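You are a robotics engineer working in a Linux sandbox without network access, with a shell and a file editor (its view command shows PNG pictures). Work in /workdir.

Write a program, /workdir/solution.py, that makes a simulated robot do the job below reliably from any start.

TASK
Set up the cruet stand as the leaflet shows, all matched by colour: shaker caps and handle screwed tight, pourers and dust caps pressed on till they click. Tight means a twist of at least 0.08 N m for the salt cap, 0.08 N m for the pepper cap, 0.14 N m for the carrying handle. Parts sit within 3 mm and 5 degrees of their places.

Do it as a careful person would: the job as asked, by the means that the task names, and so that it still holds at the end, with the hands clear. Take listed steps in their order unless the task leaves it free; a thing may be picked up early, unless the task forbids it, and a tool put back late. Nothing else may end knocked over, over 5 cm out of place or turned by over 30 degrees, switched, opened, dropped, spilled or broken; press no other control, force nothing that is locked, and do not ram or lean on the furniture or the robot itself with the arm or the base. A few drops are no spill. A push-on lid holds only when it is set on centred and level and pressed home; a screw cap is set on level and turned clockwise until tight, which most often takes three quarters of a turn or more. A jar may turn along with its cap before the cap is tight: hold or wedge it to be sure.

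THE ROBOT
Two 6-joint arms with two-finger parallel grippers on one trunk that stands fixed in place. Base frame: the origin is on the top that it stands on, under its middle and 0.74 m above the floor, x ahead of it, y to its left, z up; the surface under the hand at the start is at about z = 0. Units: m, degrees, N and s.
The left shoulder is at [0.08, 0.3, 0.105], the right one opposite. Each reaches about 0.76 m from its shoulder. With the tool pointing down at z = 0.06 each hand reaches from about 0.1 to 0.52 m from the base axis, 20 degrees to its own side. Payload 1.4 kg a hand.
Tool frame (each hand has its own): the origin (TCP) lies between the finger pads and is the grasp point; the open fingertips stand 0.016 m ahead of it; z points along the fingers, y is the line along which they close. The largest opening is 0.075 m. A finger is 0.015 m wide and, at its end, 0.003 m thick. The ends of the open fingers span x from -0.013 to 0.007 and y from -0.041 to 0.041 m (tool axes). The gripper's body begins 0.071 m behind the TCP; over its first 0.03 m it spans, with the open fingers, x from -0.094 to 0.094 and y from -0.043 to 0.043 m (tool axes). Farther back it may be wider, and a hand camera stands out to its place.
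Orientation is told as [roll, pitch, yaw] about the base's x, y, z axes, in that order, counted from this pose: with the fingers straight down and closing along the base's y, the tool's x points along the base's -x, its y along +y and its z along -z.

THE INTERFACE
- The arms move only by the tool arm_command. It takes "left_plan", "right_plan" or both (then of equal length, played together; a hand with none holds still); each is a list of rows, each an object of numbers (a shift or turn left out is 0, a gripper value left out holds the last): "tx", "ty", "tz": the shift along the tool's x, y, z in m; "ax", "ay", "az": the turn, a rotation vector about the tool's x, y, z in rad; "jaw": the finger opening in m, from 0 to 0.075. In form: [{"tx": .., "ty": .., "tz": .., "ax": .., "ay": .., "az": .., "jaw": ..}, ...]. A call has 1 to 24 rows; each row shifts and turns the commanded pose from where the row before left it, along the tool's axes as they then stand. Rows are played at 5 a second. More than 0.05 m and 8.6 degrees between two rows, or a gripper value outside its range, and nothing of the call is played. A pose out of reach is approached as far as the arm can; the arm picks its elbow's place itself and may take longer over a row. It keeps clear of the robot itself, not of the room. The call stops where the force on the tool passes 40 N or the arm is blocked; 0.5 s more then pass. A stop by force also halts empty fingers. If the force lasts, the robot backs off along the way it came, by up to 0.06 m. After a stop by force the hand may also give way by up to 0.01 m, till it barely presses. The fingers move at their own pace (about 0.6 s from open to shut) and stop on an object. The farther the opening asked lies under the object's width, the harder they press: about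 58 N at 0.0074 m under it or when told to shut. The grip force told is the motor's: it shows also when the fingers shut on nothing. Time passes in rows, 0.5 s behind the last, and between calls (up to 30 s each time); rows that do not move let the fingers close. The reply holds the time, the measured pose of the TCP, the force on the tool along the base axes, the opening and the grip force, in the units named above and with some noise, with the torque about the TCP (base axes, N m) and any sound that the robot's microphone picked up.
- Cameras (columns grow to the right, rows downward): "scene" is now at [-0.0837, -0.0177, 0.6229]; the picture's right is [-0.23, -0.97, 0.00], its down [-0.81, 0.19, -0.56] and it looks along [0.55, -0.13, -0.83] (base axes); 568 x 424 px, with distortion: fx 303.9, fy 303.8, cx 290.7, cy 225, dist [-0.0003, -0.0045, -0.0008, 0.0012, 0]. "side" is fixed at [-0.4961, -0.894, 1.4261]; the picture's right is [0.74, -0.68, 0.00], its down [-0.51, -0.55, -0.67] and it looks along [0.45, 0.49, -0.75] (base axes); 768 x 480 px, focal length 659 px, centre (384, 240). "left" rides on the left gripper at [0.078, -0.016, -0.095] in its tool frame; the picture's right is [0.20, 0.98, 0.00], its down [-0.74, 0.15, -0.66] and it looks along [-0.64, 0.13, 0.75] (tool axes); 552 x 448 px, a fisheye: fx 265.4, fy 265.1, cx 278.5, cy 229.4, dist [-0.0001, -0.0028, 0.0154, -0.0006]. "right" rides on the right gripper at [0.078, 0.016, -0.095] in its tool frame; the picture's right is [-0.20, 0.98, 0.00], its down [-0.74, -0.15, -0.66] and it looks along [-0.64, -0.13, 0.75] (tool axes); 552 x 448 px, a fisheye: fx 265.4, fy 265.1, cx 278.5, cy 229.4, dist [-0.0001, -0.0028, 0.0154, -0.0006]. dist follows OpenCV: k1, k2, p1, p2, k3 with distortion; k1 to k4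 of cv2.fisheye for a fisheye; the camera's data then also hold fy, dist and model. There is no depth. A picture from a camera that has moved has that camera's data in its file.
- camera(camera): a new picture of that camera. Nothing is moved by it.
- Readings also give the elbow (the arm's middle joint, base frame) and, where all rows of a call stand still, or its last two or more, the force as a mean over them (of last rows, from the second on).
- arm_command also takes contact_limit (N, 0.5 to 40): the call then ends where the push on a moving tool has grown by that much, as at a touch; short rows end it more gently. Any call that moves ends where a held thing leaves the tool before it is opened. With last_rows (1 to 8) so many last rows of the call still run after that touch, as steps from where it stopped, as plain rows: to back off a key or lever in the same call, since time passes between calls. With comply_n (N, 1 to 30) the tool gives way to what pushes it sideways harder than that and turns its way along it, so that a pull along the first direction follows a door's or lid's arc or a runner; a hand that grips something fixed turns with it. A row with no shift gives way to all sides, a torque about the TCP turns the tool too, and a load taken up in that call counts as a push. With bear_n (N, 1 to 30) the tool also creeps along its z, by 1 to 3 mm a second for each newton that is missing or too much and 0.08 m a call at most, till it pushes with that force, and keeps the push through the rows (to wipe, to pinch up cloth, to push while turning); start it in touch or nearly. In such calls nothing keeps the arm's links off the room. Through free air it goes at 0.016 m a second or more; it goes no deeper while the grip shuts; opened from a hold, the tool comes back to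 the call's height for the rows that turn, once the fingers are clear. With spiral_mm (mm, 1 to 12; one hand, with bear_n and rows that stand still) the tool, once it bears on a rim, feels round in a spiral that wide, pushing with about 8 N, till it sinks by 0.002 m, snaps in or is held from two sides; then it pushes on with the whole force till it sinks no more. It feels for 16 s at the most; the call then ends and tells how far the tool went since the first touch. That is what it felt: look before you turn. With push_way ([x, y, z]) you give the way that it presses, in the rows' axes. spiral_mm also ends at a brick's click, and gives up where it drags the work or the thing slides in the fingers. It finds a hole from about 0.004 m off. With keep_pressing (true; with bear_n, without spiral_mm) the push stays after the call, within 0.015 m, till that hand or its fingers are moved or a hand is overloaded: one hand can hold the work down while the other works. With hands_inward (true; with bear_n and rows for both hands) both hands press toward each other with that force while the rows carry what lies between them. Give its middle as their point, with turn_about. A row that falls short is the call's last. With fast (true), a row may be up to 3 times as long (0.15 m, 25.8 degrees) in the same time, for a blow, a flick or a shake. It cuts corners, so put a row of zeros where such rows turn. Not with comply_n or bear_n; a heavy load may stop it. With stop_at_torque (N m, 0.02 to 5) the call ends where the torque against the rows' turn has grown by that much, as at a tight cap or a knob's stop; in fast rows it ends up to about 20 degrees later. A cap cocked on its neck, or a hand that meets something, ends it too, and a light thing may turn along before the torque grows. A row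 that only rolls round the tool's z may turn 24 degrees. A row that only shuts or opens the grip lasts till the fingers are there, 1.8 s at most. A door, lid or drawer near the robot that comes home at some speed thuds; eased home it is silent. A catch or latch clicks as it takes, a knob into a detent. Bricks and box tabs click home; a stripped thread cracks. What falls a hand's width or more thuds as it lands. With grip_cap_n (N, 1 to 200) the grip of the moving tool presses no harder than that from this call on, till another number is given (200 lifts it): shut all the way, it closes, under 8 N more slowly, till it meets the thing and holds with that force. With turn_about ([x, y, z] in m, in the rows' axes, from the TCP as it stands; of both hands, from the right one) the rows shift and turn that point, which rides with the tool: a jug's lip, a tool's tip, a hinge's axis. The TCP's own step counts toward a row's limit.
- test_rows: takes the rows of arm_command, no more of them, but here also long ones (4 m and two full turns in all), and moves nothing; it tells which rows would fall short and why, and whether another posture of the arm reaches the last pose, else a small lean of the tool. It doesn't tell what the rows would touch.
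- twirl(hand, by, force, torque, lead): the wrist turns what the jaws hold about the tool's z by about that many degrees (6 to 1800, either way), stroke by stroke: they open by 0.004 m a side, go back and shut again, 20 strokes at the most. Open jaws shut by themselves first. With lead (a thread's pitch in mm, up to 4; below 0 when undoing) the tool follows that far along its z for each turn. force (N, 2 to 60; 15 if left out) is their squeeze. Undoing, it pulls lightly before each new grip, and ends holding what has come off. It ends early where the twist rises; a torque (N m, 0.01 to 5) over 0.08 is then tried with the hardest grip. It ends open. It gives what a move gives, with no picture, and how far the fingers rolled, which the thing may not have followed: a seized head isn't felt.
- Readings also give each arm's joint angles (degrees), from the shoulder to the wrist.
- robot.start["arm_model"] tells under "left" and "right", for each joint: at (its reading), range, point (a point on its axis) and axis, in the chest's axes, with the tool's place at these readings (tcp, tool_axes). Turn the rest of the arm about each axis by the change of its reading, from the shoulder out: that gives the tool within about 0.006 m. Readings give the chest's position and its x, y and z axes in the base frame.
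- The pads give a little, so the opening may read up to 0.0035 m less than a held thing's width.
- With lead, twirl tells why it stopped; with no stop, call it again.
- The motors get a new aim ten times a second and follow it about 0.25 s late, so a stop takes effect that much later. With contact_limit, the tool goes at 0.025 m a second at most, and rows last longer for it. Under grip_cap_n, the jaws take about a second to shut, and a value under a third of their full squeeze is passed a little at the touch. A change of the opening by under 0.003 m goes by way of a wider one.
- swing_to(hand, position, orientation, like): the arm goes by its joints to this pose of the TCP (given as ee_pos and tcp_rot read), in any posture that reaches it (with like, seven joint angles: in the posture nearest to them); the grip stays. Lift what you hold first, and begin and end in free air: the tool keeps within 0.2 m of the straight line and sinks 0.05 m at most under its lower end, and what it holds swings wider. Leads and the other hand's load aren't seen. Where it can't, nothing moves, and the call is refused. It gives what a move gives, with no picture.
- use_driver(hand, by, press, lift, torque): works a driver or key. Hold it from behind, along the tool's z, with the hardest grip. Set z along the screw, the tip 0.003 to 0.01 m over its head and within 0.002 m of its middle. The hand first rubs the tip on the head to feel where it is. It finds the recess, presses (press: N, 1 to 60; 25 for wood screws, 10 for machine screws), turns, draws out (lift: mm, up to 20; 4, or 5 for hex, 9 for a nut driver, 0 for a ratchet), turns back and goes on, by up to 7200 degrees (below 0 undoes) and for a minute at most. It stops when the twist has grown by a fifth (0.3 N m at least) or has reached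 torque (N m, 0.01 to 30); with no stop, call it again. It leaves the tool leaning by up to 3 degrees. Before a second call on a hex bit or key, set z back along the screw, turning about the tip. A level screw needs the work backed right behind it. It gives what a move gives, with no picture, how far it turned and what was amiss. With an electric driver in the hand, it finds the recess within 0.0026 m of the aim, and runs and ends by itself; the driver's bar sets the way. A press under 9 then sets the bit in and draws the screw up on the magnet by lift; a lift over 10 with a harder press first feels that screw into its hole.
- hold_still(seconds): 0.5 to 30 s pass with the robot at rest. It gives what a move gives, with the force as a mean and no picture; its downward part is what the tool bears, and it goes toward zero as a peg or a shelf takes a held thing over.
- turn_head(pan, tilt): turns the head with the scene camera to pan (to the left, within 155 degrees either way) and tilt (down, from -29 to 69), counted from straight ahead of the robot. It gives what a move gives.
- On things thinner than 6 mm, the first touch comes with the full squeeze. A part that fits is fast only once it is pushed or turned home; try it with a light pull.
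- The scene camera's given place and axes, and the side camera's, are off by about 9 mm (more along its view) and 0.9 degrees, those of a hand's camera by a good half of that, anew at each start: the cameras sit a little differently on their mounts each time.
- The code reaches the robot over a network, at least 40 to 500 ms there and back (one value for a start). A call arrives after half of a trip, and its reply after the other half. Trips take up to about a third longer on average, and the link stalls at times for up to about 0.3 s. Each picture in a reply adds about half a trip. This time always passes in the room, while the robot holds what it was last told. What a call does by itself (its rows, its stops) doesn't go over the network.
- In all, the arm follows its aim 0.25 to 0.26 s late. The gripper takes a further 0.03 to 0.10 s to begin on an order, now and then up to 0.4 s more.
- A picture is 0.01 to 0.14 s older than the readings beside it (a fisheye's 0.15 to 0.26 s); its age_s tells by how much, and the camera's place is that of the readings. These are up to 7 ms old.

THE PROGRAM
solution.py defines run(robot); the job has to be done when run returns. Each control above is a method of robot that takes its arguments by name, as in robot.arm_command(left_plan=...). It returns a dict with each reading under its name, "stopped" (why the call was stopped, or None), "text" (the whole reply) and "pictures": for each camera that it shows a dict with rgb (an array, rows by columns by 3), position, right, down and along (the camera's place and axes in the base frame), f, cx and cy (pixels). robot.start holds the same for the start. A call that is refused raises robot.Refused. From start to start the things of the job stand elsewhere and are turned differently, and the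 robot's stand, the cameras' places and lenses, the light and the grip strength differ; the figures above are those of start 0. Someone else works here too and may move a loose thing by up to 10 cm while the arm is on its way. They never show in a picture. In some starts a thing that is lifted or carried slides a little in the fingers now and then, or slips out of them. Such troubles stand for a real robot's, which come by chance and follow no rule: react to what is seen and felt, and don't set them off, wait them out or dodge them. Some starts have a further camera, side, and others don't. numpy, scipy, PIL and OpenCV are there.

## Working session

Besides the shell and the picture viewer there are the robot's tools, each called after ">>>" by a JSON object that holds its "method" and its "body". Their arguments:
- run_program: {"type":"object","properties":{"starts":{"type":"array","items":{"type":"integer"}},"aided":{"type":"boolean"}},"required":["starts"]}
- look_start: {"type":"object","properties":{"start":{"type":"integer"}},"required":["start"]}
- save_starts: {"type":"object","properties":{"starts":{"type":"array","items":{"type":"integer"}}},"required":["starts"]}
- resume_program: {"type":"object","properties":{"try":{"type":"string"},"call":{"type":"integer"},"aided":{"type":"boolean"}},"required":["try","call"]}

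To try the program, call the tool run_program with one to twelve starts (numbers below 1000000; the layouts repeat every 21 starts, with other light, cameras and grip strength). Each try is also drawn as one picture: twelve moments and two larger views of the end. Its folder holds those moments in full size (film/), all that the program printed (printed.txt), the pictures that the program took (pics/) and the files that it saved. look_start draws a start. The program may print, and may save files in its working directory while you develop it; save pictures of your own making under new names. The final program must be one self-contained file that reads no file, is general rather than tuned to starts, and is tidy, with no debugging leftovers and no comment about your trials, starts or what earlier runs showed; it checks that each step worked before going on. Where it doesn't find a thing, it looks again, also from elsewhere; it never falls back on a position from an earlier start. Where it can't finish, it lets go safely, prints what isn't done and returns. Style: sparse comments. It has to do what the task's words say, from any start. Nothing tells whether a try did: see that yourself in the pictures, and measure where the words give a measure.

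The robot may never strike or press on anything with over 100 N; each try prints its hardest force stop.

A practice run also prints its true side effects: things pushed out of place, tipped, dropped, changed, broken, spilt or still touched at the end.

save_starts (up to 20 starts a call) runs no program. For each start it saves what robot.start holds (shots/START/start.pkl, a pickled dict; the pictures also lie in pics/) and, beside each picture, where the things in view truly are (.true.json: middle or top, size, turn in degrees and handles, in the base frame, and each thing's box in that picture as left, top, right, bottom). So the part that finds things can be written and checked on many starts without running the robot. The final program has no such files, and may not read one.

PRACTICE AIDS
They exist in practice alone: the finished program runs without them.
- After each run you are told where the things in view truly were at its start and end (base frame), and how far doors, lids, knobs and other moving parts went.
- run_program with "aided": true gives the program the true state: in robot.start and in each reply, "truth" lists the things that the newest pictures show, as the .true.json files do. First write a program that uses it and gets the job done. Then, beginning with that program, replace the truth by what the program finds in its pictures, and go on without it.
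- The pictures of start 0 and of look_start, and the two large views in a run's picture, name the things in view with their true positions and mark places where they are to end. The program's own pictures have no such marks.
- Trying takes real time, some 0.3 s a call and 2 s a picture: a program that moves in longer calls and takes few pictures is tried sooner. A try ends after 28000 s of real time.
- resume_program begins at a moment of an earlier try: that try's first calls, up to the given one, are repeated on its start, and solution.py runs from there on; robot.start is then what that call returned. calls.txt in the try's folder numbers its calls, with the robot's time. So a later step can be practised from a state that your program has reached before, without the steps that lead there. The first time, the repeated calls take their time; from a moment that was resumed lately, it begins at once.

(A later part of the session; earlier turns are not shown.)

```bash
cd /workdir; ls; wc -l src/*; cat build.sh; cat src/geo.py src/vision.py
```

```text
build.sh
old
out
pics
runs
shots
solution.py
src
start0
tools
   208 src/arm.py
   319 src/belief.py
   293 src/bench.py
   129 src/dev.py
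   294 src/find.py
   166 src/geo.py
   399 src/job.py
    14 src/main.py
    90 src/parts.py
   125 src/plan.py
   107 src/things.py
   214 src/vision.py
    33 src/x0.py
   166 src/x1.py
    26 src/x2.py
    23 src/x3.py
    30 src/x4.py
    52 src/x5.py
    36 src/x6.py
    34 src/x7.py
  2758 total
#!/bin/sh
cd /workdir/src && for f in "$@"; do cat $f.py; done > /workdir/solution.py
import time

import cv2
import numpy as np
from scipy.sparse.csgraph import dijkstra
from scipy.spatial import ConvexHull

DOWN = np.diag([-1.0, 1.0, -1.0])
UP = np.array([0.0, 0.0, 1.0])
norm = np.linalg.norm


# ---- Geometry

def vec(*a):
    return np.array(a, float)


def unit(v):
    return v / (norm(v, axis=-1, keepdims=True) + 1e-12)


def wrap(a, period=360.0):
    return (a + period / 2) % period - period / 2


def expm(w):
    return cv2.Rodrigues(np.asarray(w, float).reshape(3, 1))[0]


def logm(R):
    v = vec(R[2, 1] - R[1, 2], R[0, 2] - R[2, 0], R[1, 0] - R[0, 1]) / 2
    s, c = norm(v), (np.trace(R) - 1) / 2
    if s < 1e-6 and c < 0:
        return cv2.Rodrigues(np.array(R))[0].ravel()
    return v * (np.arctan2(s, c) / s if s > 1e-9 else 1.0)


def turn(axis, rad):
    R = np.zeros(np.shape(rad) + (3, 3))
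    i, j = (axis + 1) % 3, (axis + 2) % 3
    R[..., axis, axis] = 1
    R[..., i, i] = R[..., j, j] = np.cos(rad)
    R[..., j, i], R[..., i, j] = np.sin(rad), -np.sin(rad)
    return R


def rotx(deg):
    return turn(0, np.radians(deg))


def roty(deg):
    return turn(1, np.radians(deg))


def rotz(deg):
    return turn(2, np.radians(deg))


def pose(p=(0, 0, 0), R=np.eye(3)):
    T = np.zeros(np.broadcast_shapes(np.shape(p)[:-1], np.shape(R)[:-2]) + (4, 4))
    T[..., :3, :3], T[..., :3, 3], T[..., 3, 3] = R, p, 1
    return T


def twist(x):
    return pose(x[:3], expm(x[3:6]))


def inv(T):
    R = np.swapaxes(T[..., :3, :3], -1, -2)
    return pose(-(R @ T[..., :3, 3:])[..., 0], R)


def apply(T, P):
    moved = np.asarray(P, float) @ np.swapaxes(T[..., :3, :3], -1, -2)
    return moved + (T[..., None, :3, 3] if np.ndim(P) > 1 else T[..., :3, 3])


def raised(T, dz):
    return pose(np.multiply.outer(dz, UP)) @ T


def between(A, B, s):
    return pose(A[:3, 3] + s * (B[:3, 3] - A[:3, 3]), A[:3, :3] @ expm(s * logm(A[:3, :3].T @ B[:3, :3])))


def gap(A, B):
    """Distance in m and angle in degrees between two poses."""
    return norm(A[:3, 3] - B[:3, 3]), np.degrees(norm(logm(A[:3, :3].T @ B[:3, :3])))


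def tilt_of(T):
    return np.degrees(np.arccos(np.clip(T[..., 2, 2], -1, 1)))


def yaw_of(T):
    return np.degrees(np.arctan2(T[..., 1, 0] - T[..., 0, 1], T[..., 0, 0] + T[..., 1, 1]))


def square_up(M):
    u, _, v = np.linalg.svd(M)
    return u @ v


def tool_pose(p, yaw, lean):
    """Tool heading along yaw, its fingers leaning that far ahead from straight down."""
    return pose(p, rotz(yaw) @ roty(-np.asarray(lean)) @ DOWN)


class Chain:
    """Kinematics of one arm; all methods also take stacks of postures or poses."""

    AXES = (2, 1, 1, 1, 0, 2)

    def __init__(self, model, chest):
        real = [0, 1, 3, 4, 5, 6]
        points, axes = apply(chest, np.array(model['point'])[real]), np.array(model['axis'])[real] @ chest[:3, :3].T
        tool = chest @ pose(model['tcp'], square_up(np.array(model['tool_axes']).T))
        wrist = points[4] + axes[4] * (axes[4] @ (points[5] - points[4]))
        self.foot = vec(*points[0, :2], points[1, 2])
        self.offset = norm(points[1] - self.foot)
        self.lengths = norm(np.diff([*points[1:4], wrist], axis=0), axis=1)
        self.steps = [self.foot, vec(self.offset, 0, 0), *np.outer(self.lengths, UP), np.zeros(3)]
        self.tip = -apply(inv(tool), wrist)
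        self.limits = np.zeros((2, 6))
        q = self.ik(tool)[0]
        signs = np.sign(np.sum(self.frames(q)[2] * axes, 1))
        self.limits = np.sort(q + signs * np.radians(np.array(model['range']).T - model['at'])[:, real], 0)
        self.limits[0, 2] = np.radians(20)

    def frames(self, q):
        R, p, points, axes = np.eye(3), np.zeros(q.shape[:-1] + (3,)), [], []
        for k, axis in enumerate(self.AXES):
            p = p + R @ self.steps[k]
            R = R @ turn(axis, q[..., k])
            points.append(p)
            axes.append(R[..., axis])
        return pose(p + R @ self.tip, R), np.stack(points, -2), np.stack(axes, -2)

    def fk(self, q):
        return self.frames(q)[0]

    def jacobian(self, q, at):
        _, points, axes = self.frames(q)
        return np.vstack([np.cross(axes, at - points).T, axes.T])

    def margin(self, q):
        return np.degrees(np.minimum(q - self.limits[0], self.limits[1] - q).min(-1))

    def limited(self, q):
        return np.clip(q, self.limits[0] + 0.008, self.limits[1] - 0.008)

    def ik(self, T):
        """Joint angles for T and their least margin in degrees, which is below 0 out of reach."""
        upper, fore, last = self.lengths
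        w = T[..., :3, 3] - T[..., :3, :3] @ self.tip - self.foot
        pan = np.arctan2(w[..., 1], w[..., 0])
        M = turn(2, -pan) @ T[..., :3, :3]
        pitch = np.arctan2(M[..., 0, 2], M[..., 2, 2]) % (2 * np.pi)
        r, z = np.hypot(w[..., 0], w[..., 1]) - self.offset - last * np.sin(pitch), w[..., 2] - last * np.cos(pitch)
        elbow = np.arccos(np.clip((r * r + z * z - upper ** 2 - fore ** 2) / (2 * upper * fore), -1, 1))
        shoulder = np.arctan2(r, z) - np.arctan2(fore * np.sin(elbow), upper + fore * np.cos(elbow))
        side, roll = -np.arcsin(np.clip(M[..., 1, 2], -1, 1)), np.arctan2(M[..., 1, 0], M[..., 1, 1])
        q = np.stack([pan, shoulder, elbow, pitch - shoulder - elbow, side, roll], -1)
        return q, self.margin(q)


# ---- Pictures and outlines

GREEN, RED, BLUE, DARK, WOOD, WHITE, METAL, PLAIN = range(8)


def ramp(x, a, b):
    return np.clip((x - a) / (b - a), 0, 1)


def blur(image, sigma):
    return cv2.GaussianBlur(image, (0, 0), sigma)


class Picture:
    def __init__(self, data):
        self.rgb = blur(np.ascontiguousarray(data['rgb'][:, :, :3]).astype(np.float32), 0.7)
        self.size = vec(self.rgb.shape[1], self.rgb.shape[0])
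        self.focal = vec(data['f'], data.get('fy', data['f']))
        self.centre = vec(data['cx'], data['cy']) - 0.5
        self.dist = np.r_[data.get('dist', []), np.zeros(5)][:5]
        self.fisheye = data.get('model') == 'fisheye'
        self.given = pose(data['position'], square_up(np.array([data['right'], data['down'], data['along']]).T))
        self.maps, self.tensors, self.fan = {}, {}, None

    def project(self, P):
        x, y, z, d = P[..., 0], P[..., 1], P[..., 2], self.dist
        if self.fisheye:
            r = np.hypot(x, y) + 1e-12
            t = np.arctan2(r, z)
            s = np.minimum(t * t, 2.0)
            k = t * (1 + s * (d[0] + s * (d[1] + s * (d[2] + s * d[3])))) / r
            a, b = x * k, y * k
        else:
            z = np.maximum(z, 1e-4)
            x, y = x / z, y / z
            s = np.minimum(x * x + y * y, 4.0)
            k = 1 + s * (d[0] + s * (d[1] + s * d[4]))
            a = x * k + 2 * d[2] * x * y + d[3] * (s + 2 * x * x)
            b = y * k + d[2] * (s + 2 * y * y) + 2 * d[3] * x * y
        return np.stack([a, b], -1) * self.focal + self.centre

    def rays(self, uv):
        goal = (np.asarray(uv, float) - self.centre) / self.focal
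        m = goal.copy()
        for _ in range(6):
            r = norm(m, axis=-1, keepdims=True) + 1e-12
            P = np.concatenate([m * np.sin(r) / r, np.cos(r)] if self.fisheye else [m, np.ones_like(r)], -1)
            m = m + goal - (self.project(P) - self.centre) / self.focal
        return unit(P)

    def all_rays(self):
        if self.fan is None:
            self.fan = self.rays(np.stack(np.meshgrid(*[np.arange(0, n, 2) for n in self.size]), -1))
        return self.fan

    def covers(self, uv, margin=4):
        inside = np.all((uv > margin) & (uv < self.size - 1 - margin), -1)
        return inside & (norm(uv - self.centre, axis=-1) < 1.06 * self.focal[0] - margin) if self.fisheye else inside

    def sample(self, uv, image):
        at = uv.reshape(len(uv), -1, 2).astype(np.float32)
        out = cv2.remap(image, at, None, cv2.INTER_LINEAR, borderMode=cv2.BORDER_REPLICATE)
        return out.reshape(uv.shape[:-1] + image.shape[2:])

    def colour(self, which):
        """How much each pixel looks like that colour, from 0 to 1."""
        if not self.maps:
            r, g, b = cv2.split(np.log(self.rgb + 8))
            hue, cold, light = 1.5 * g - r - 0.5 * b, b - r, np.maximum(np.maximum(r, g), b)
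            light = light - np.percentile(light[::4, ::4], 80)
            green, red, blue = ramp(hue, 0.06, 0.22), ramp(-hue, 0.14, 0.32), ramp(cold, -0.62, -0.25)
            grey = (1 - green) * (1 - red) * ramp(cold, 0.25, 0.0)
            dark = grey * ramp(light + 0.5 * np.clip(-cold - 0.3, 0, 0.6), -0.25, -0.65)
            blue *= (1 - green) * np.maximum(ramp(light + 0.6 * np.clip(-cold - 0.1, 0, 1), -0.1, -0.5), ramp(cold, -0.1, 0.15))
            self.maps = {GREEN: green, RED: red, BLUE: np.maximum(blue, 0.7 * dark), DARK: dark,
                         WHITE: grey * ramp(cold, -0.62, -0.42) * ramp(light, -0.7, -0.3),
                         WOOD: grey * ramp(cold, -0.45, -0.6) * ramp(light, -1.0, -0.6)}
        return self.maps[which]

    def texture(self, sigma):
        if sigma not in self.tensors:
            x, y = [cv2.Sobel(self.rgb, cv2.CV_32F, *d) / 8 / np.sqrt(self.rgb.mean(2, keepdims=True) / 100 + 0.25) for d in ((1, 0), (0, 1))]
            t = cv2.merge([np.mean(a * b, 2) for a, b in ((x, x), (x, y), (y, y))])
            self.tensors[sigma] = blur(t / (t[..., :1] + t[..., 2:] + 16), sigma)
        return self.tensors[sigma]

    def grain(self, uv, n, sigma=0.7):
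        """How strongly the picture changes across each normal and along it, from 0 to 1."""
        t = self.sample(uv, self.texture(sigma))
        across = t[..., 0] * n[..., 0] ** 2 + 2 * t[..., 1] * n[..., 0] * n[..., 1] + t[..., 2] * n[..., 1] ** 2
        return across, t[..., 0] + t[..., 2] - across

    def gradient(self, uv, n, reach):
        """Colour gradient along each normal, in half-pixel steps from -reach to reach."""
        s = np.arange(-2 * reach - 1, 2 * reach + 2) / 2
        line = uv[:, None] + n[:, None] * s[None, :, None]
        along = np.stack([n[:, 1], -n[:, 0]], -1)[:, None]
        c = sum(self.sample(line + k * along, self.rgb) for k in (-1, 0, 1)) / 3
        g = (c[:, 2:] - c[:, :-2]) / np.sqrt(c[:, 1:-1].mean(-1, keepdims=True) / 100 + 0.25)
        return s[1:-1], np.sqrt(np.mean(g * g, -1))

    def edges(self, uv, n, reach):
        """Offsets and strengths (0 to 1) of the strongest edges along each normal."""
        s, g = self.gradient(uv, n, reach)
        a, b, c = g[:, :-2], g[:, 1:-1], g[:, 2:]
        strength = np.where((b > a) & (b >= c), b * b / (b * b + 25), 0)
        offset = s[1:-1] + 0.25 * (a - c) / np.minimum(a - 2 * b + c, -1e-6)
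        best = np.argsort(-strength, 1)[:, :4]
        return np.take_along_axis(offset, best, 1), np.take_along_axis(strength, best, 1)


def circle(r, z, at=(0, 0), n=24):
    a = np.arange(n) * 2 * np.pi / n
    return np.c_[at[0] + r * np.cos(a), at[1] + r * np.sin(a), np.full(n, z)]


def rectangle(hx, hy, z, at=(0, 0), corner=0.0):
    return np.array([[at[0] + sx * (hx - corner) + corner * np.cos(a), at[1] + sy * (hy - corner) + corner * np.sin(a), z]
                     for k, (sx, sy) in enumerate(((1, 1), (-1, 1), (-1, -1), (1, -1)))
                     for a in np.radians(90 * k + np.linspace(0, 90, 4 if corner else 1))])


class Shape:
    """Convex solids that give outlines, hide what lies behind them and stand in the way. Built in mm."""

    def __init__(self):
        self.solids, self.blocks, self.low, self.high = [], [], np.inf, -np.inf
        self.edges, self.corners = np.zeros((0, 15)), np.zeros((0, 3))

    def solid(self, *rings, colour=PLAIN, weight=1.0, crease=0.0, keep=None):
        P = np.vstack(rings) / 1000
        hull = ConvexHull(P)
        self.solids.append((np.unique(hull.equations.round(7), axis=0), P.mean(0), norm(P - P.mean(0), axis=1).max()))
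        self.corners = np.vstack([self.corners, P[hull.vertices]])
        self.middle = (self.corners.min(0) + self.corners.max(0)) / 2
        self.radius = norm(self.corners - self.middle, axis=1).max()
        rows = []
        for i, face in enumerate(hull.simplices):
            for k, j in enumerate(hull.neighbors[i]):
                a, b, ends = hull.equations[i, :3], hull.equations[j, :3], (P[face[k - 1]], P[face[k - 2]])
                if i < j and a @ b < 0.99999 and weight and (keep is None or keep(*ends)):
                    rows.append(np.r_[ends[0], ends[1], a, b, weight, crease * (a @ b < 0.75), colour])
        self.edges = np.vstack([self.edges] + rows)
        return self

    def block(self, low, high, is_round=False):
        self.blocks.append((np.add(low, high) / 2000, np.subtract(high, low) / 2000, is_round))
        self.low, self.high = np.minimum(self.low, np.divide(low, 1000)), np.maximum(self.high, np.divide(high, 1000))
        return self

    def box(self, low, high, **look):
        middle, half = np.add(low, high) / 2, np.subtract(high, low) / 2
        return self.block(low, high).solid(*[rectangle(*half[:2], z, middle) for z in (low[2], high[2])], **look)

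    def round(self, r0, r1, z0, z1, at=(0, 0), **look):
        r = max(r0, r1)
        self.block((at[0] - r, at[1] - r, z0), (at[0] + r, at[1] + r, z1), True)
        return self.solid(circle(r0, z0, at), circle(r1, z1, at), **look)

    def lines(self, P, facing=UP, weight=1.0):
        rows = [np.r_[a, b, facing, facing, 0, weight, PLAIN] for a, b in zip(P / 1000, np.roll(P, -1, 0) / 1000)]
        self.edges = np.vstack([self.edges] + rows)
        return self

    def outline(self, eye, step):
        """Points on the edges that show from eye: place, direction, outward normal if any, weight and colour."""
        E = self.edges
        view = unit(eye - (E[:, :3] + E[:, 3:6]) / 2)
        f1, f2 = np.sum(view * E[:, 6:9], 1), np.sum(view * E[:, 9:12], 1)
        w = np.where(f1 * f2 < 0, E[:, 12], np.where(np.minimum(f1, f2) > 0.12, E[:, 13], 0))
        E, view, rim, w = E[w > 0], view[w > 0], (f1 * f2 < 0)[w > 0], w[w > 0]
        d = E[:, 3:6] - E[:, :3]
        across = np.cross(d, view)
        length = norm(across, axis=1)
        sign = np.where(np.sum(across * (E[:, 6:9] + E[:, 9:12]), 1) < 0, -1.0, 1.0)[:, None]
        ends = np.cumsum(length)
        s = np.arange(step / 2, length.sum(), step)
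        i = np.minimum(np.searchsorted(ends, s), len(ends) - 1)
        P = E[i, 3:6] - d[i] * ((ends[i] - s) / length[i])[:, None]
        shown = ~self.hides(eye, P, -0.00025)
        P, i = P[shown], i[shown]
        outward = (unit(across) * sign * rim[:, None])[i]
        free = rim[i] & ~self.hides(eye, eye + 3 * (P + 0.001 * outward - eye))
        return P, unit(d * sign)[i], outward, w[i], np.where(free, E[i, 14], PLAIN).astype(int)

    def hides(self, eye, P, grow=0.0):
        hidden = np.zeros(len(P), bool)
        some = np.flatnonzero(passes(eye, P, self.middle[None], self.radius + abs(grow)))
        for planes, middle, radius in self.solids if len(some) else ():
            near = some[passes(eye, P[some], middle[None], radius + abs(grow)) & ~hidden[some]]
            if len(near):
                rate = (P[near] - eye) @ planes[:, :3].T
                t = (grow - planes[:, :3] @ eye - planes[:, 3]) / np.where(np.abs(rate) < 1e-12, 1e-12, rate)
                enter = np.maximum(np.where(rate < 0, t, -np.inf).max(1), 0)
                hidden[near] = enter < np.minimum(np.where(rate >= 0, t, np.inf).min(1), 1)
        return hidden

    def distance(self, P):
        least = np.inf
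        for middle, half, is_round in self.blocks:
            d = np.abs(P - middle)
            d = np.stack([np.hypot(d[:, 0], d[:, 1]), d[:, 2]], 1) - half[1:] if is_round else d - half
            least = np.minimum(least, norm(np.maximum(d, 0), axis=1) + np.minimum(d.max(1), 0))
        return least


def passes(eye, P, centres, radii):
    """Whether the line from eye to each point runs through any of the balls."""
    D, C = P - eye, centres - eye
    along, length = D @ C.T, np.sum(D * D, 1)[:, None]
    t = np.clip(along / (length + 1e-12), 0, 1)
    return np.any(np.sum(C * C, 1) - 2 * t * along + t * t * length < radii ** 2, 1)
```

```bash
cd /workdir; cat src/parts.py src/belief.py
```

```text
# ---- Shapes of the things and the robot, in mm

BOARD_TOP = 0.012
BASE_TOP = 0.028
POCKETS = {'cruet': (36, 58, 23.7), 'shaker': (-40, 58, 19.8)}
HOLDERS = ((56.5, 285), (56.5, -285), (-120, -362))
BASE_ON_BOARD = pose((0.04, 0, BOARD_TOP))
FINGER = ((15, 6.2, -6, 2.7, 0.1), (-11.8, 6.5, -28.7, 7.3, 0.7), (-28, 6.5, -43.4, 14, 2),
          (-52, 6.5, -66.9, 24, 3.2), (-62, 7, -90, 25, 3.2))


def board_shape():
    s = Shape().box((-165, -430, 0), (165, 430, 12), weight=0.15, crease=0.15).box((153, -430, 12), (165, 430, 37), weight=0)
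    for at in HOLDERS:
        s.round(16, 12.5, 12, 29, at, weight=0)
    return s.block((-168, -433, 0), (168, 433, 11)).block((228, -310, 0), (420, 290, 270))


def base_shape():
    s = Shape().box((-75, -100, 0), (75, 100, 28), weight=0.6, crease=0.8).round(3.3, 3.3, 28, 40, weight=0)
    s.edges[(s.edges[:, 2] == BASE_TOP) & (s.edges[:, 5] == BASE_TOP), 14] = WHITE
    for x, y, half in POCKETS.values():
        s.lines(rectangle(half, half, 28, (x, y))).lines(rectangle(half, half, 28, (x, -y)))
    return s


def bottle_shape(colour, half, corner, body, shoulder, top, neck, mouth):
    s = Shape().block((-half, -half, 0), (half, half, (body + shoulder) / 2))
    s.solid(rectangle(half, half, 0, corner=corner), rectangle(half, half, body, corner=corner), circle(neck, shoulder), colour=colour)
    return s.round(neck, neck, shoulder, top, colour=colour, crease=0.7).lines(circle(mouth, top), weight=0.7)


def cruet_shape(colour):
    return bottle_shape(colour, 23, 6.5, 85.5, 100, 118, 12.65, 8.45)


def shaker_shape(colour):
    return bottle_shape(colour, 18.8, 5, 47.6, 57.6, 70, 13.1, 10)


def cap_shape(colour):
    return Shape().round(17.4, 17.4, 0, 16, colour=colour, crease=0.5)


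def dust_cap_shape(colour):
    return Shape().round(7.15, 7.15, 0, 20.5, colour=colour, crease=0.3)


def pourer_shape(colour):
    s = Shape().round(6.9, 9, 0, 14, colour=DARK).round(12.9, 12.9, 14, 25.8, colour=colour, crease=0.5)
    return s.round(5.35, 5.35, 25.8, 40.7, colour=colour, crease=0.5).round(3.3, 3.3, 40.7, 54, weight=0.7)


def handle_shape(colour):
    s = Shape().round(9.7, 9.7, 0, 18.5, colour=colour, crease=0.5).round(3.9, 3.9, 18.5, 151, colour=colour)
    tube = [apply(pose((0, 0, 176), roty(a)) @ pose((0, 0, 23), roty(90)), circle(2.9, 0, n=8)) for a in range(0, 361, 20)]
    for a, b in zip(tube, tube[1:]):
        way = unit(b.mean(0) - a.mean(0))
        s.solid(a, b, colour=colour, keep=lambda p, q: abs(unit(p - q) @ way) > 0.95)
    return s.block((-26, -26, 153), (26, 26, 202), True)


def finger_shape(side):
    s = Shape()
    levels = [np.array([[x, side * y, z] for x, y in ((front, inner), (front, outer), (back, inner), (back, inner + 3))])
              for z, front, back, outer, inner in FINGER]
    for k in range(4):
        s.solid(levels[k], levels[k + 1], colour=DARK, weight=k < 3, keep=lambda p, q: abs(p[2] - q[2]) > 1e-4 or p[2] > 0)
    return s.solid(*[rectangle(50, 14, z, (-41, side * 13)) for z in (-55, -84)], weight=0)


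def finger_balls():
    """Rows of x, y, z and radius that fill one finger, counted from its pad."""
    balls = []
    for z in (13.7, 9, 4, -2, -8, -15, -23, -32, -42, -52, -66):
        front, back, outer = [np.interp(-z, [-level[0] for level in FINGER], [level[k] for level in FINGER]) for k in (1, 2, 3)]
        r = outer / 2
        balls += [(x, r, z, r) for x in np.linspace(front - r, back + r, 3 + int((front - back) / (2.2 * r + 5)))]
    return np.array(balls) / 1000


FINGER_BALLS = finger_balls()
PALM = Shape().box((-96, -50, -100), (14, 50, -57), weight=0).round(32, 32, -190, -100, (-44, 0), weight=0)
PALM_BALLS = np.array([(x, y, -77, 19) for x in (-78, -54, -29, -4) for y in (-31, 0, 31)]
                      + [(-44, 0, z, 34) for z in (-105, -135, -166)] + [(-80, 0, -100, 22)]) / 1000
MAST = Shape().block((-75, -55, 0), (35, 55, 700), True).round(55, 50, 0, 40, weight=0)
FOOTING = Shape().block((-14, -84, -150), (14, 84, -60))
PEDESTAL = Shape().block((-55, -55, -105), (55, 55, 45), True).box((-42, -105, -105), (42, 105, -99), weight=0)


# ---- What is known of the arms, the cameras and the things

def skew(v):
    return np.cross(np.eye(3), v)


def spread(shift, height, tilt, yaw):
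    """Standard deviations of a pose, from mm and degrees."""
    return np.r_[vec(shift, shift, height) / 1000, np.radians([tilt, tilt, yaw])]


class Body:
    """A shape with an uncertain pose, which may ride on an arm or on another body."""

    def __init__(self, belief, shape=None, name=''):
        self.belief, self.shape, self.name = belief, shape, name
        self.local, self.carrier = None, None
        self.girth = shape and np.prod(np.ptp(shape.corners, axis=0) / 2) ** (1 / 3)
        self.span = belief.enrol(self, np.zeros(6))

    def known(self):
        return self.local is not None and (not isinstance(self.carrier, Body) or self.carrier.known())

    def pose(self):
        return self.local if self.carrier is None else self.carrier.pose() @ self.local

    def motion(self, at):
        """How a point riding on the body shifts, and how the body turns, with each unknown."""
        if self.carrier is None:
            G, R = np.zeros((6, len(self.belief.cov))), np.eye(3)
        else:
            G, R = self.carrier.motion(at), self.carrier.pose()[:3, :3]
        G[:, self.span] += np.block([[R, skew(self.pose()[:3, 3] - at) @ R], [0 * R, R]])
        return G

    def nudge(self, d):
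        if self.local is not None:
            self.local = pose(self.local[:3, 3] + d[:3], expm(d[3:]) @ self.local[:3, :3])

    def put(self, T, sigma, carrier=None):
        self.carrier, self.local = carrier, T if carrier is None else inv(carrier.pose()) @ T
        self.belief.cov[self.span] = self.belief.cov[:, self.span] = 0
        self.loosen(sigma)

    def loosen(self, sigma):
        self.belief.cov[self.span, self.span] += np.diag(np.square(sigma))

    def centre(self):
        return apply(self.pose(), self.shape.middle)

    def rides_on(self, other):
        return self.carrier is other or isinstance(self.carrier, Body) and self.carrier.rides_on(other)


class Linkage:
    """An arm as it truly stands: its readings plus errors that the pictures bring to light."""

    WANDER = np.radians([0.12, 0.12, 0.12, 0.2, 0.2, 0.25])
    MIDDLE = np.radians([0, 10, 100, 50, 0, 0])

    def __init__(self, belief, chain, q):
        self.belief, self.chain, self.q, self.errors = belief, chain, q, np.zeros(24)
        offsets, gains, sag = [1, 1, 1, 2.5, 2.5, 3], [0.4, 0.4, 0.4, 0.6, 0.6, 0.6], [0, 1.5, 1.5, 4, 4, 4]
        self.span = belief.enrol(self, np.r_[np.radians(offsets + gains + sag), self.WANDER])
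        self.cached = None

    def basis(self, q):
        T, points, axes = self.chain.frames(q)
        lever = np.cross(axes, apply(T, vec(-0.035, 0, -0.1)) - points)[:, 2]
        return np.hstack([np.eye(6), np.diag(q - self.MIDDLE), np.diag(lever), np.eye(6)])

    def error(self, q):
        return self.basis(q) @ self.errors

    def state(self):
        if self.cached is None:
            basis = self.basis(self.q)
            q = self.q + basis @ self.errors
            self.cached = (q, basis) + self.chain.frames(q)
        return self.cached

    def posture(self):
        return self.state()[0]

    def pose(self):
        return self.state()[2]

    def motion(self, at):
        _, basis, _, points, axes = self.state()
        G = np.zeros((6, len(self.belief.cov)))
        G[:, self.span] = np.vstack([np.cross(axes, at - points).T, axes.T]) @ basis
        return G

    def nudge(self, d):
        self.errors, self.cached = self.errors + d, None

    def loosen(self, sigma):
        span = slice(self.span.start, self.span.start + 6)
        self.belief.cov[span, span] += np.eye(6) * sigma[3] ** 2

    def moved_to(self, q):
        step = np.degrees(np.abs(q - self.q))
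        kept = np.exp(-step / 25 - step.sum() / 400 - 0.1 * ramp(step, 0.15, 0.8))
        span, cov = slice(self.span.stop - 6, self.span.stop), self.belief.cov
        cov[span] *= kept[:, None]
        cov[:, span] *= kept
        cov[span, span] += np.diag(self.WANDER ** 2 * (1 - kept ** 2))
        self.errors = np.r_[self.errors[:18], self.errors[18:] * kept]
        self.q, self.cached = q, None


class View:
    """A picture with its camera and the parts of the robot that stood in the way."""

    def __init__(self, picture, camera, shapes, balls):
        self.picture, self.camera, self.slack = picture, camera, 0.12
        eye = camera.pose()
        self.shapes, self.balls = [(s, inv(eye) @ T) for s, T in shapes], np.c_[apply(inv(eye), balls[:, :3]), balls[:, 3]]

    def pose(self):
        return self.camera.pose() if self.camera else self.anchor.pose() @ self.local

    def motion(self, at):
        return (self.camera or self.anchor).motion(at)

    def freeze(self, anchor):
        self.anchor, self.local, self.camera, self.slack = anchor, inv(anchor.pose()) @ self.pose(), None, 0.8

    def shows(self, P, bodies, own=None):
        """Which of the points lie in the picture with nothing in front of them."""
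        T = self.pose()
        Pc = apply(inv(T), P)
        shown = self.picture.covers(self.picture.project(Pc)) & (Pc[:, 2] > 0.01)
        Pc = Pc - 0.002 * unit(Pc)
        shown &= ~passes(np.zeros(3), Pc, self.balls[:, :3], self.balls[:, 3])
        for shape, M, grow in [(*pair, 0.001) for pair in self.shapes] + [(b.shape, inv(T) @ b.pose(), 0) for b in bodies]:
            if shape is not own and shown.any():
                back = inv(M)
                shown[shown] = ~shape.hides(back[:3, 3], apply(back, Pc[shown]), grow)
        return shown


class Sighting:
    """The outline of one shape in one view."""

    def __init__(self, view, shape, T, others, step=2.5):
        self.view, self.shape = view, shape
        eye = apply(inv(T), view.pose()[:3, 3])
        self.scale = view.picture.focal[0] / max(norm(eye - shape.middle), 0.06)
        self.spacing = max(step, shape.radius * self.scale / 30)
        traced = shape.outline(eye, self.spacing / self.scale)
        shown = view.shows(apply(T, traced[0]), others, shape)
        self.P, self.D, self.outward, self.w, self.colours = [a[shown] for a in traced]
        self.share = self.w.sum() / max(traced[3].sum(), 1e-9)
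        self.support = self.filled = self.contrast = 0.0

    def place(self, T):
        picture, M = self.view.picture, inv(self.view.pose()) @ T
        self.uv = picture.project(apply(M, self.P))
        t = unit(picture.project(apply(M, self.P + 1e-4 * self.D)) - self.uv)
        self.n = np.stack([-t[:, 1], t[:, 0]], 1)
        return self

    def slopes(self, T, at):
        """How each point's pixel moves as the shape shifts and turns about at."""
        P, back = apply(T, self.P), inv(self.view.pose())
        G = np.stack([self.view.picture.project(apply(back, P + 1e-5 * e)) - self.uv for e in np.eye(3)], -1) / 1e-5
        return np.concatenate([G, np.cross((P - at)[:, None], G)], -1)

    def colouring(self, shifts, depth=2.0):
        """For each shift in the picture, how much of the shape's colour lies just inside and outside the outline."""
        inside, outside, total = np.zeros(len(shifts)), np.zeros(len(shifts)), 1e-9
        for colour in set(self.colours) - {PLAIN}:
            i = np.flatnonzero(self.colours == colour)
            at, n, picture = self.uv[i, None] + shifts, self.n[i, None], self.view.picture
            if colour == METAL:
                inner, outer = picture.grain(at, n)
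            else:
                inner, outer = [picture.sample(at + d * n, picture.colour(colour)) for d in (-depth, depth)]
            inside += self.w[i] @ inner
            outside += self.w[i] @ outer
            total += self.w[i].sum()
        return inside / total, outside / total

    def judge(self):
        offsets, strengths = self.view.picture.edges(self.uv, self.n, 2)
        self.support = self.w @ (strengths * np.exp(-0.5 * (offsets / 0.9) ** 2)).max(1) / self.w.sum()
        inside, outside = self.colouring(np.zeros((1, 2)))
        self.filled, self.contrast = inside[0], inside[0] - outside[0]
        return self


def grid(reach, step):
    line = np.arange(-int(reach / step), int(reach / step) + 1) * float(step)
    return np.stack(np.meshgrid(line, line), -1).reshape(-1, 2)


class Belief:
    """A Kalman filter over all bodies and linkages, fed with the edges in the pictures."""

    def __init__(self):
        self.cov, self.members = np.zeros((0, 0)), []

    def enrol(self, member, sigma):
        n = len(self.cov)
        self.cov = np.pad(self.cov, (0, len(sigma))) + np.diag(np.r_[np.zeros(n), np.square(sigma)])
        self.members.append(member)
        return slice(n, n + len(sigma))

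    def nudge(self, d):
        for member in self.members:
            member.nudge(d[member.span])

    def save(self):
        return self.cov.copy(), [(m, {k: vars(m)[k] for k in ('local', 'carrier', 'errors', 'cached') if k in vars(m)}) for m in self.members]

    def restore(self, saved):
        self.cov = saved[0].copy()
        for member, values in saved[1]:
            vars(member).update(values)

    def sightings(self, views, bodies, scene):
        found = []
        for view in views:
            for body in bodies:
                s = Sighting(view, body.shape, body.pose(), [b for b in scene if b is not body])
                if len(s.P) >= 8 and s.share > 0.1:
                    s.body = body
                    found.append(s.place(body.pose()))
        return found

    def linearise(self, s):
        T = s.body.pose()
        at = apply(T, s.P.mean(0))
        return s.place(T).slopes(T, at), s.body.motion(at) - s.view.motion(at)

    def catch(self, sightings):
        """Slide the outlines onto their colours, all in one consistent way, so that the fit to the edges starts near enough."""
        beams = [(0.0, np.zeros(len(self.cov)), self.cov)]
        for s in sorted(sightings, key=lambda s: -np.sum(s.colours != PLAIN) * s.share):
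            A, G = self.linearise(s)
            G, slack = A.mean(0) @ G, np.eye(2) * (s.view.slack ** 2 + 0.3)
            sigma = np.sqrt(np.linalg.eigvalsh(G @ self.cov @ G.T + slack)[1])
            if sigma < 1.6 or np.sum(s.colours != PLAIN) < 6:
                continue
            shifts = grid(min(3.5 * sigma, 90), np.clip(sigma / 6, 1, 1.5 if METAL in s.colours else 4))
            inside, outside = s.colouring(shifts, np.clip(sigma / 3, 1.5, max(1.5, s.scale * s.shape.radius / 6)))
            weight = min(np.sum(s.colours != PLAIN), 40) * s.share ** 0.5
            grown = list(beams)
            for value, total, cov in beams:
                back, misses = np.linalg.inv(G @ cov @ G.T + slack + np.eye(2) * (1 + sigma / 12) ** 2), shifts - G @ total
                score = weight * (inside - outside - 0.15) - 0.5 * np.sum(misses @ back * misses, 1)
                gain = cov @ G.T @ back
                for _ in range(2):
                    i = score.argmax()
                    grown.append((value + score[i], total + gain @ misses[i], cov - gain @ (G @ cov)))
                    score[norm(shifts - shifts[i], axis=1) < max(6, sigma)] = -1e9
            beams = sorted(grown, key=lambda beam: -beam[0])[:4]
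        self.nudge(beams[0][1])
        return beams[0][1]

    def fit(self, sightings, total, reaches):
        """Iterated update on the edges; returns the whole change of the unknowns and their new covariance."""
        n = len(self.cov)
        for reach in reaches:
            terms = []
            for s in sightings:
                A, G = self.linearise(s)
                J = np.c_[np.einsum('ij,ijk->ik', s.n, A), s.n, np.sum(s.outward ** 2, 1)]
                loose = np.hypot(vec(s.view.slack, s.view.slack, 0.3), 0.00012 * s.scale)
                terms.append((J, G, np.diag(np.r_[np.zeros(6), loose ** -2]), s.w, *s.view.picture.edges(s.uv, s.n, reach)))
            guesses = np.zeros((len(terms), 9))
            for width in np.geomspace(reach / 2, max(0.7, reach / 5), 3):
                H, b, kept = np.zeros((n, n)), np.zeros(n), []
                for (J, G, slack, w, offsets, strengths), y in zip(terms, guesses):
                    score = strengths * np.exp(-0.5 * ((offsets - (J @ y)[:, None]) / width) ** 2)
                    chosen = np.take_along_axis(offsets, score.argmax(1)[:, None], 1)[:, 0]
                    weighted = J.T * (w * score.max(1) / width ** 2)
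                    h, g = weighted @ J + slack, weighted @ chosen
                    own = np.linalg.solve(h[6:, 6:], np.c_[h[6:, :6], g[6:]])
                    reduced = np.c_[h[:6, :6], g[:6]] - h[:6, 6:] @ own
                    H += G.T @ reduced[:, :6] @ G
                    b += G.T @ reduced[:, 6]
                    kept.append(own)
                cov = np.linalg.solve(np.eye(n) + self.cov @ H, self.cov)
                step = cov @ (b + H @ total) - total
                for k, (term, own) in enumerate(zip(terms, kept)):
                    y = term[1] @ step
                    guesses[k] = np.r_[y, own[:, 6] - own[:, :6] @ y]
            self.nudge(step)
            total = total + step
        return total, (cov + cov.T) / 2

    def align(self, views, bodies, scene):
        """Bring the estimate in line with the views; returns every sighting, judged."""
        total = self.catch(self.sightings(views, bodies, scene))
        sightings = self.sightings(views, bodies, scene)
        if not sightings:
            return []
        total = self.fit(sightings, total, (6, 4))[0]
        sightings = [s.judge() for s in self.sightings(views, bodies, scene)]
        trusted = [s for s in sightings if plausible(s)]
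        if trusted:
            self.cov = self.fit(trusted, total, (3, 2))[1]
        else:
            self.nudge(-total)
        return [s.place(s.body.pose()).judge() for s in sightings]


def plausible(s):
    coloured = np.sum(s.colours < WHITE) >= 6
    return s.support > 0.3 and s.filled > 0.3 if coloured else s.support > 0.22


def quality(sightings):
    weights = [min(s.w.sum(), 60) for s in sightings]
    return np.dot(weights, [s.support for s in sightings]) / (sum(weights) + 3)
```

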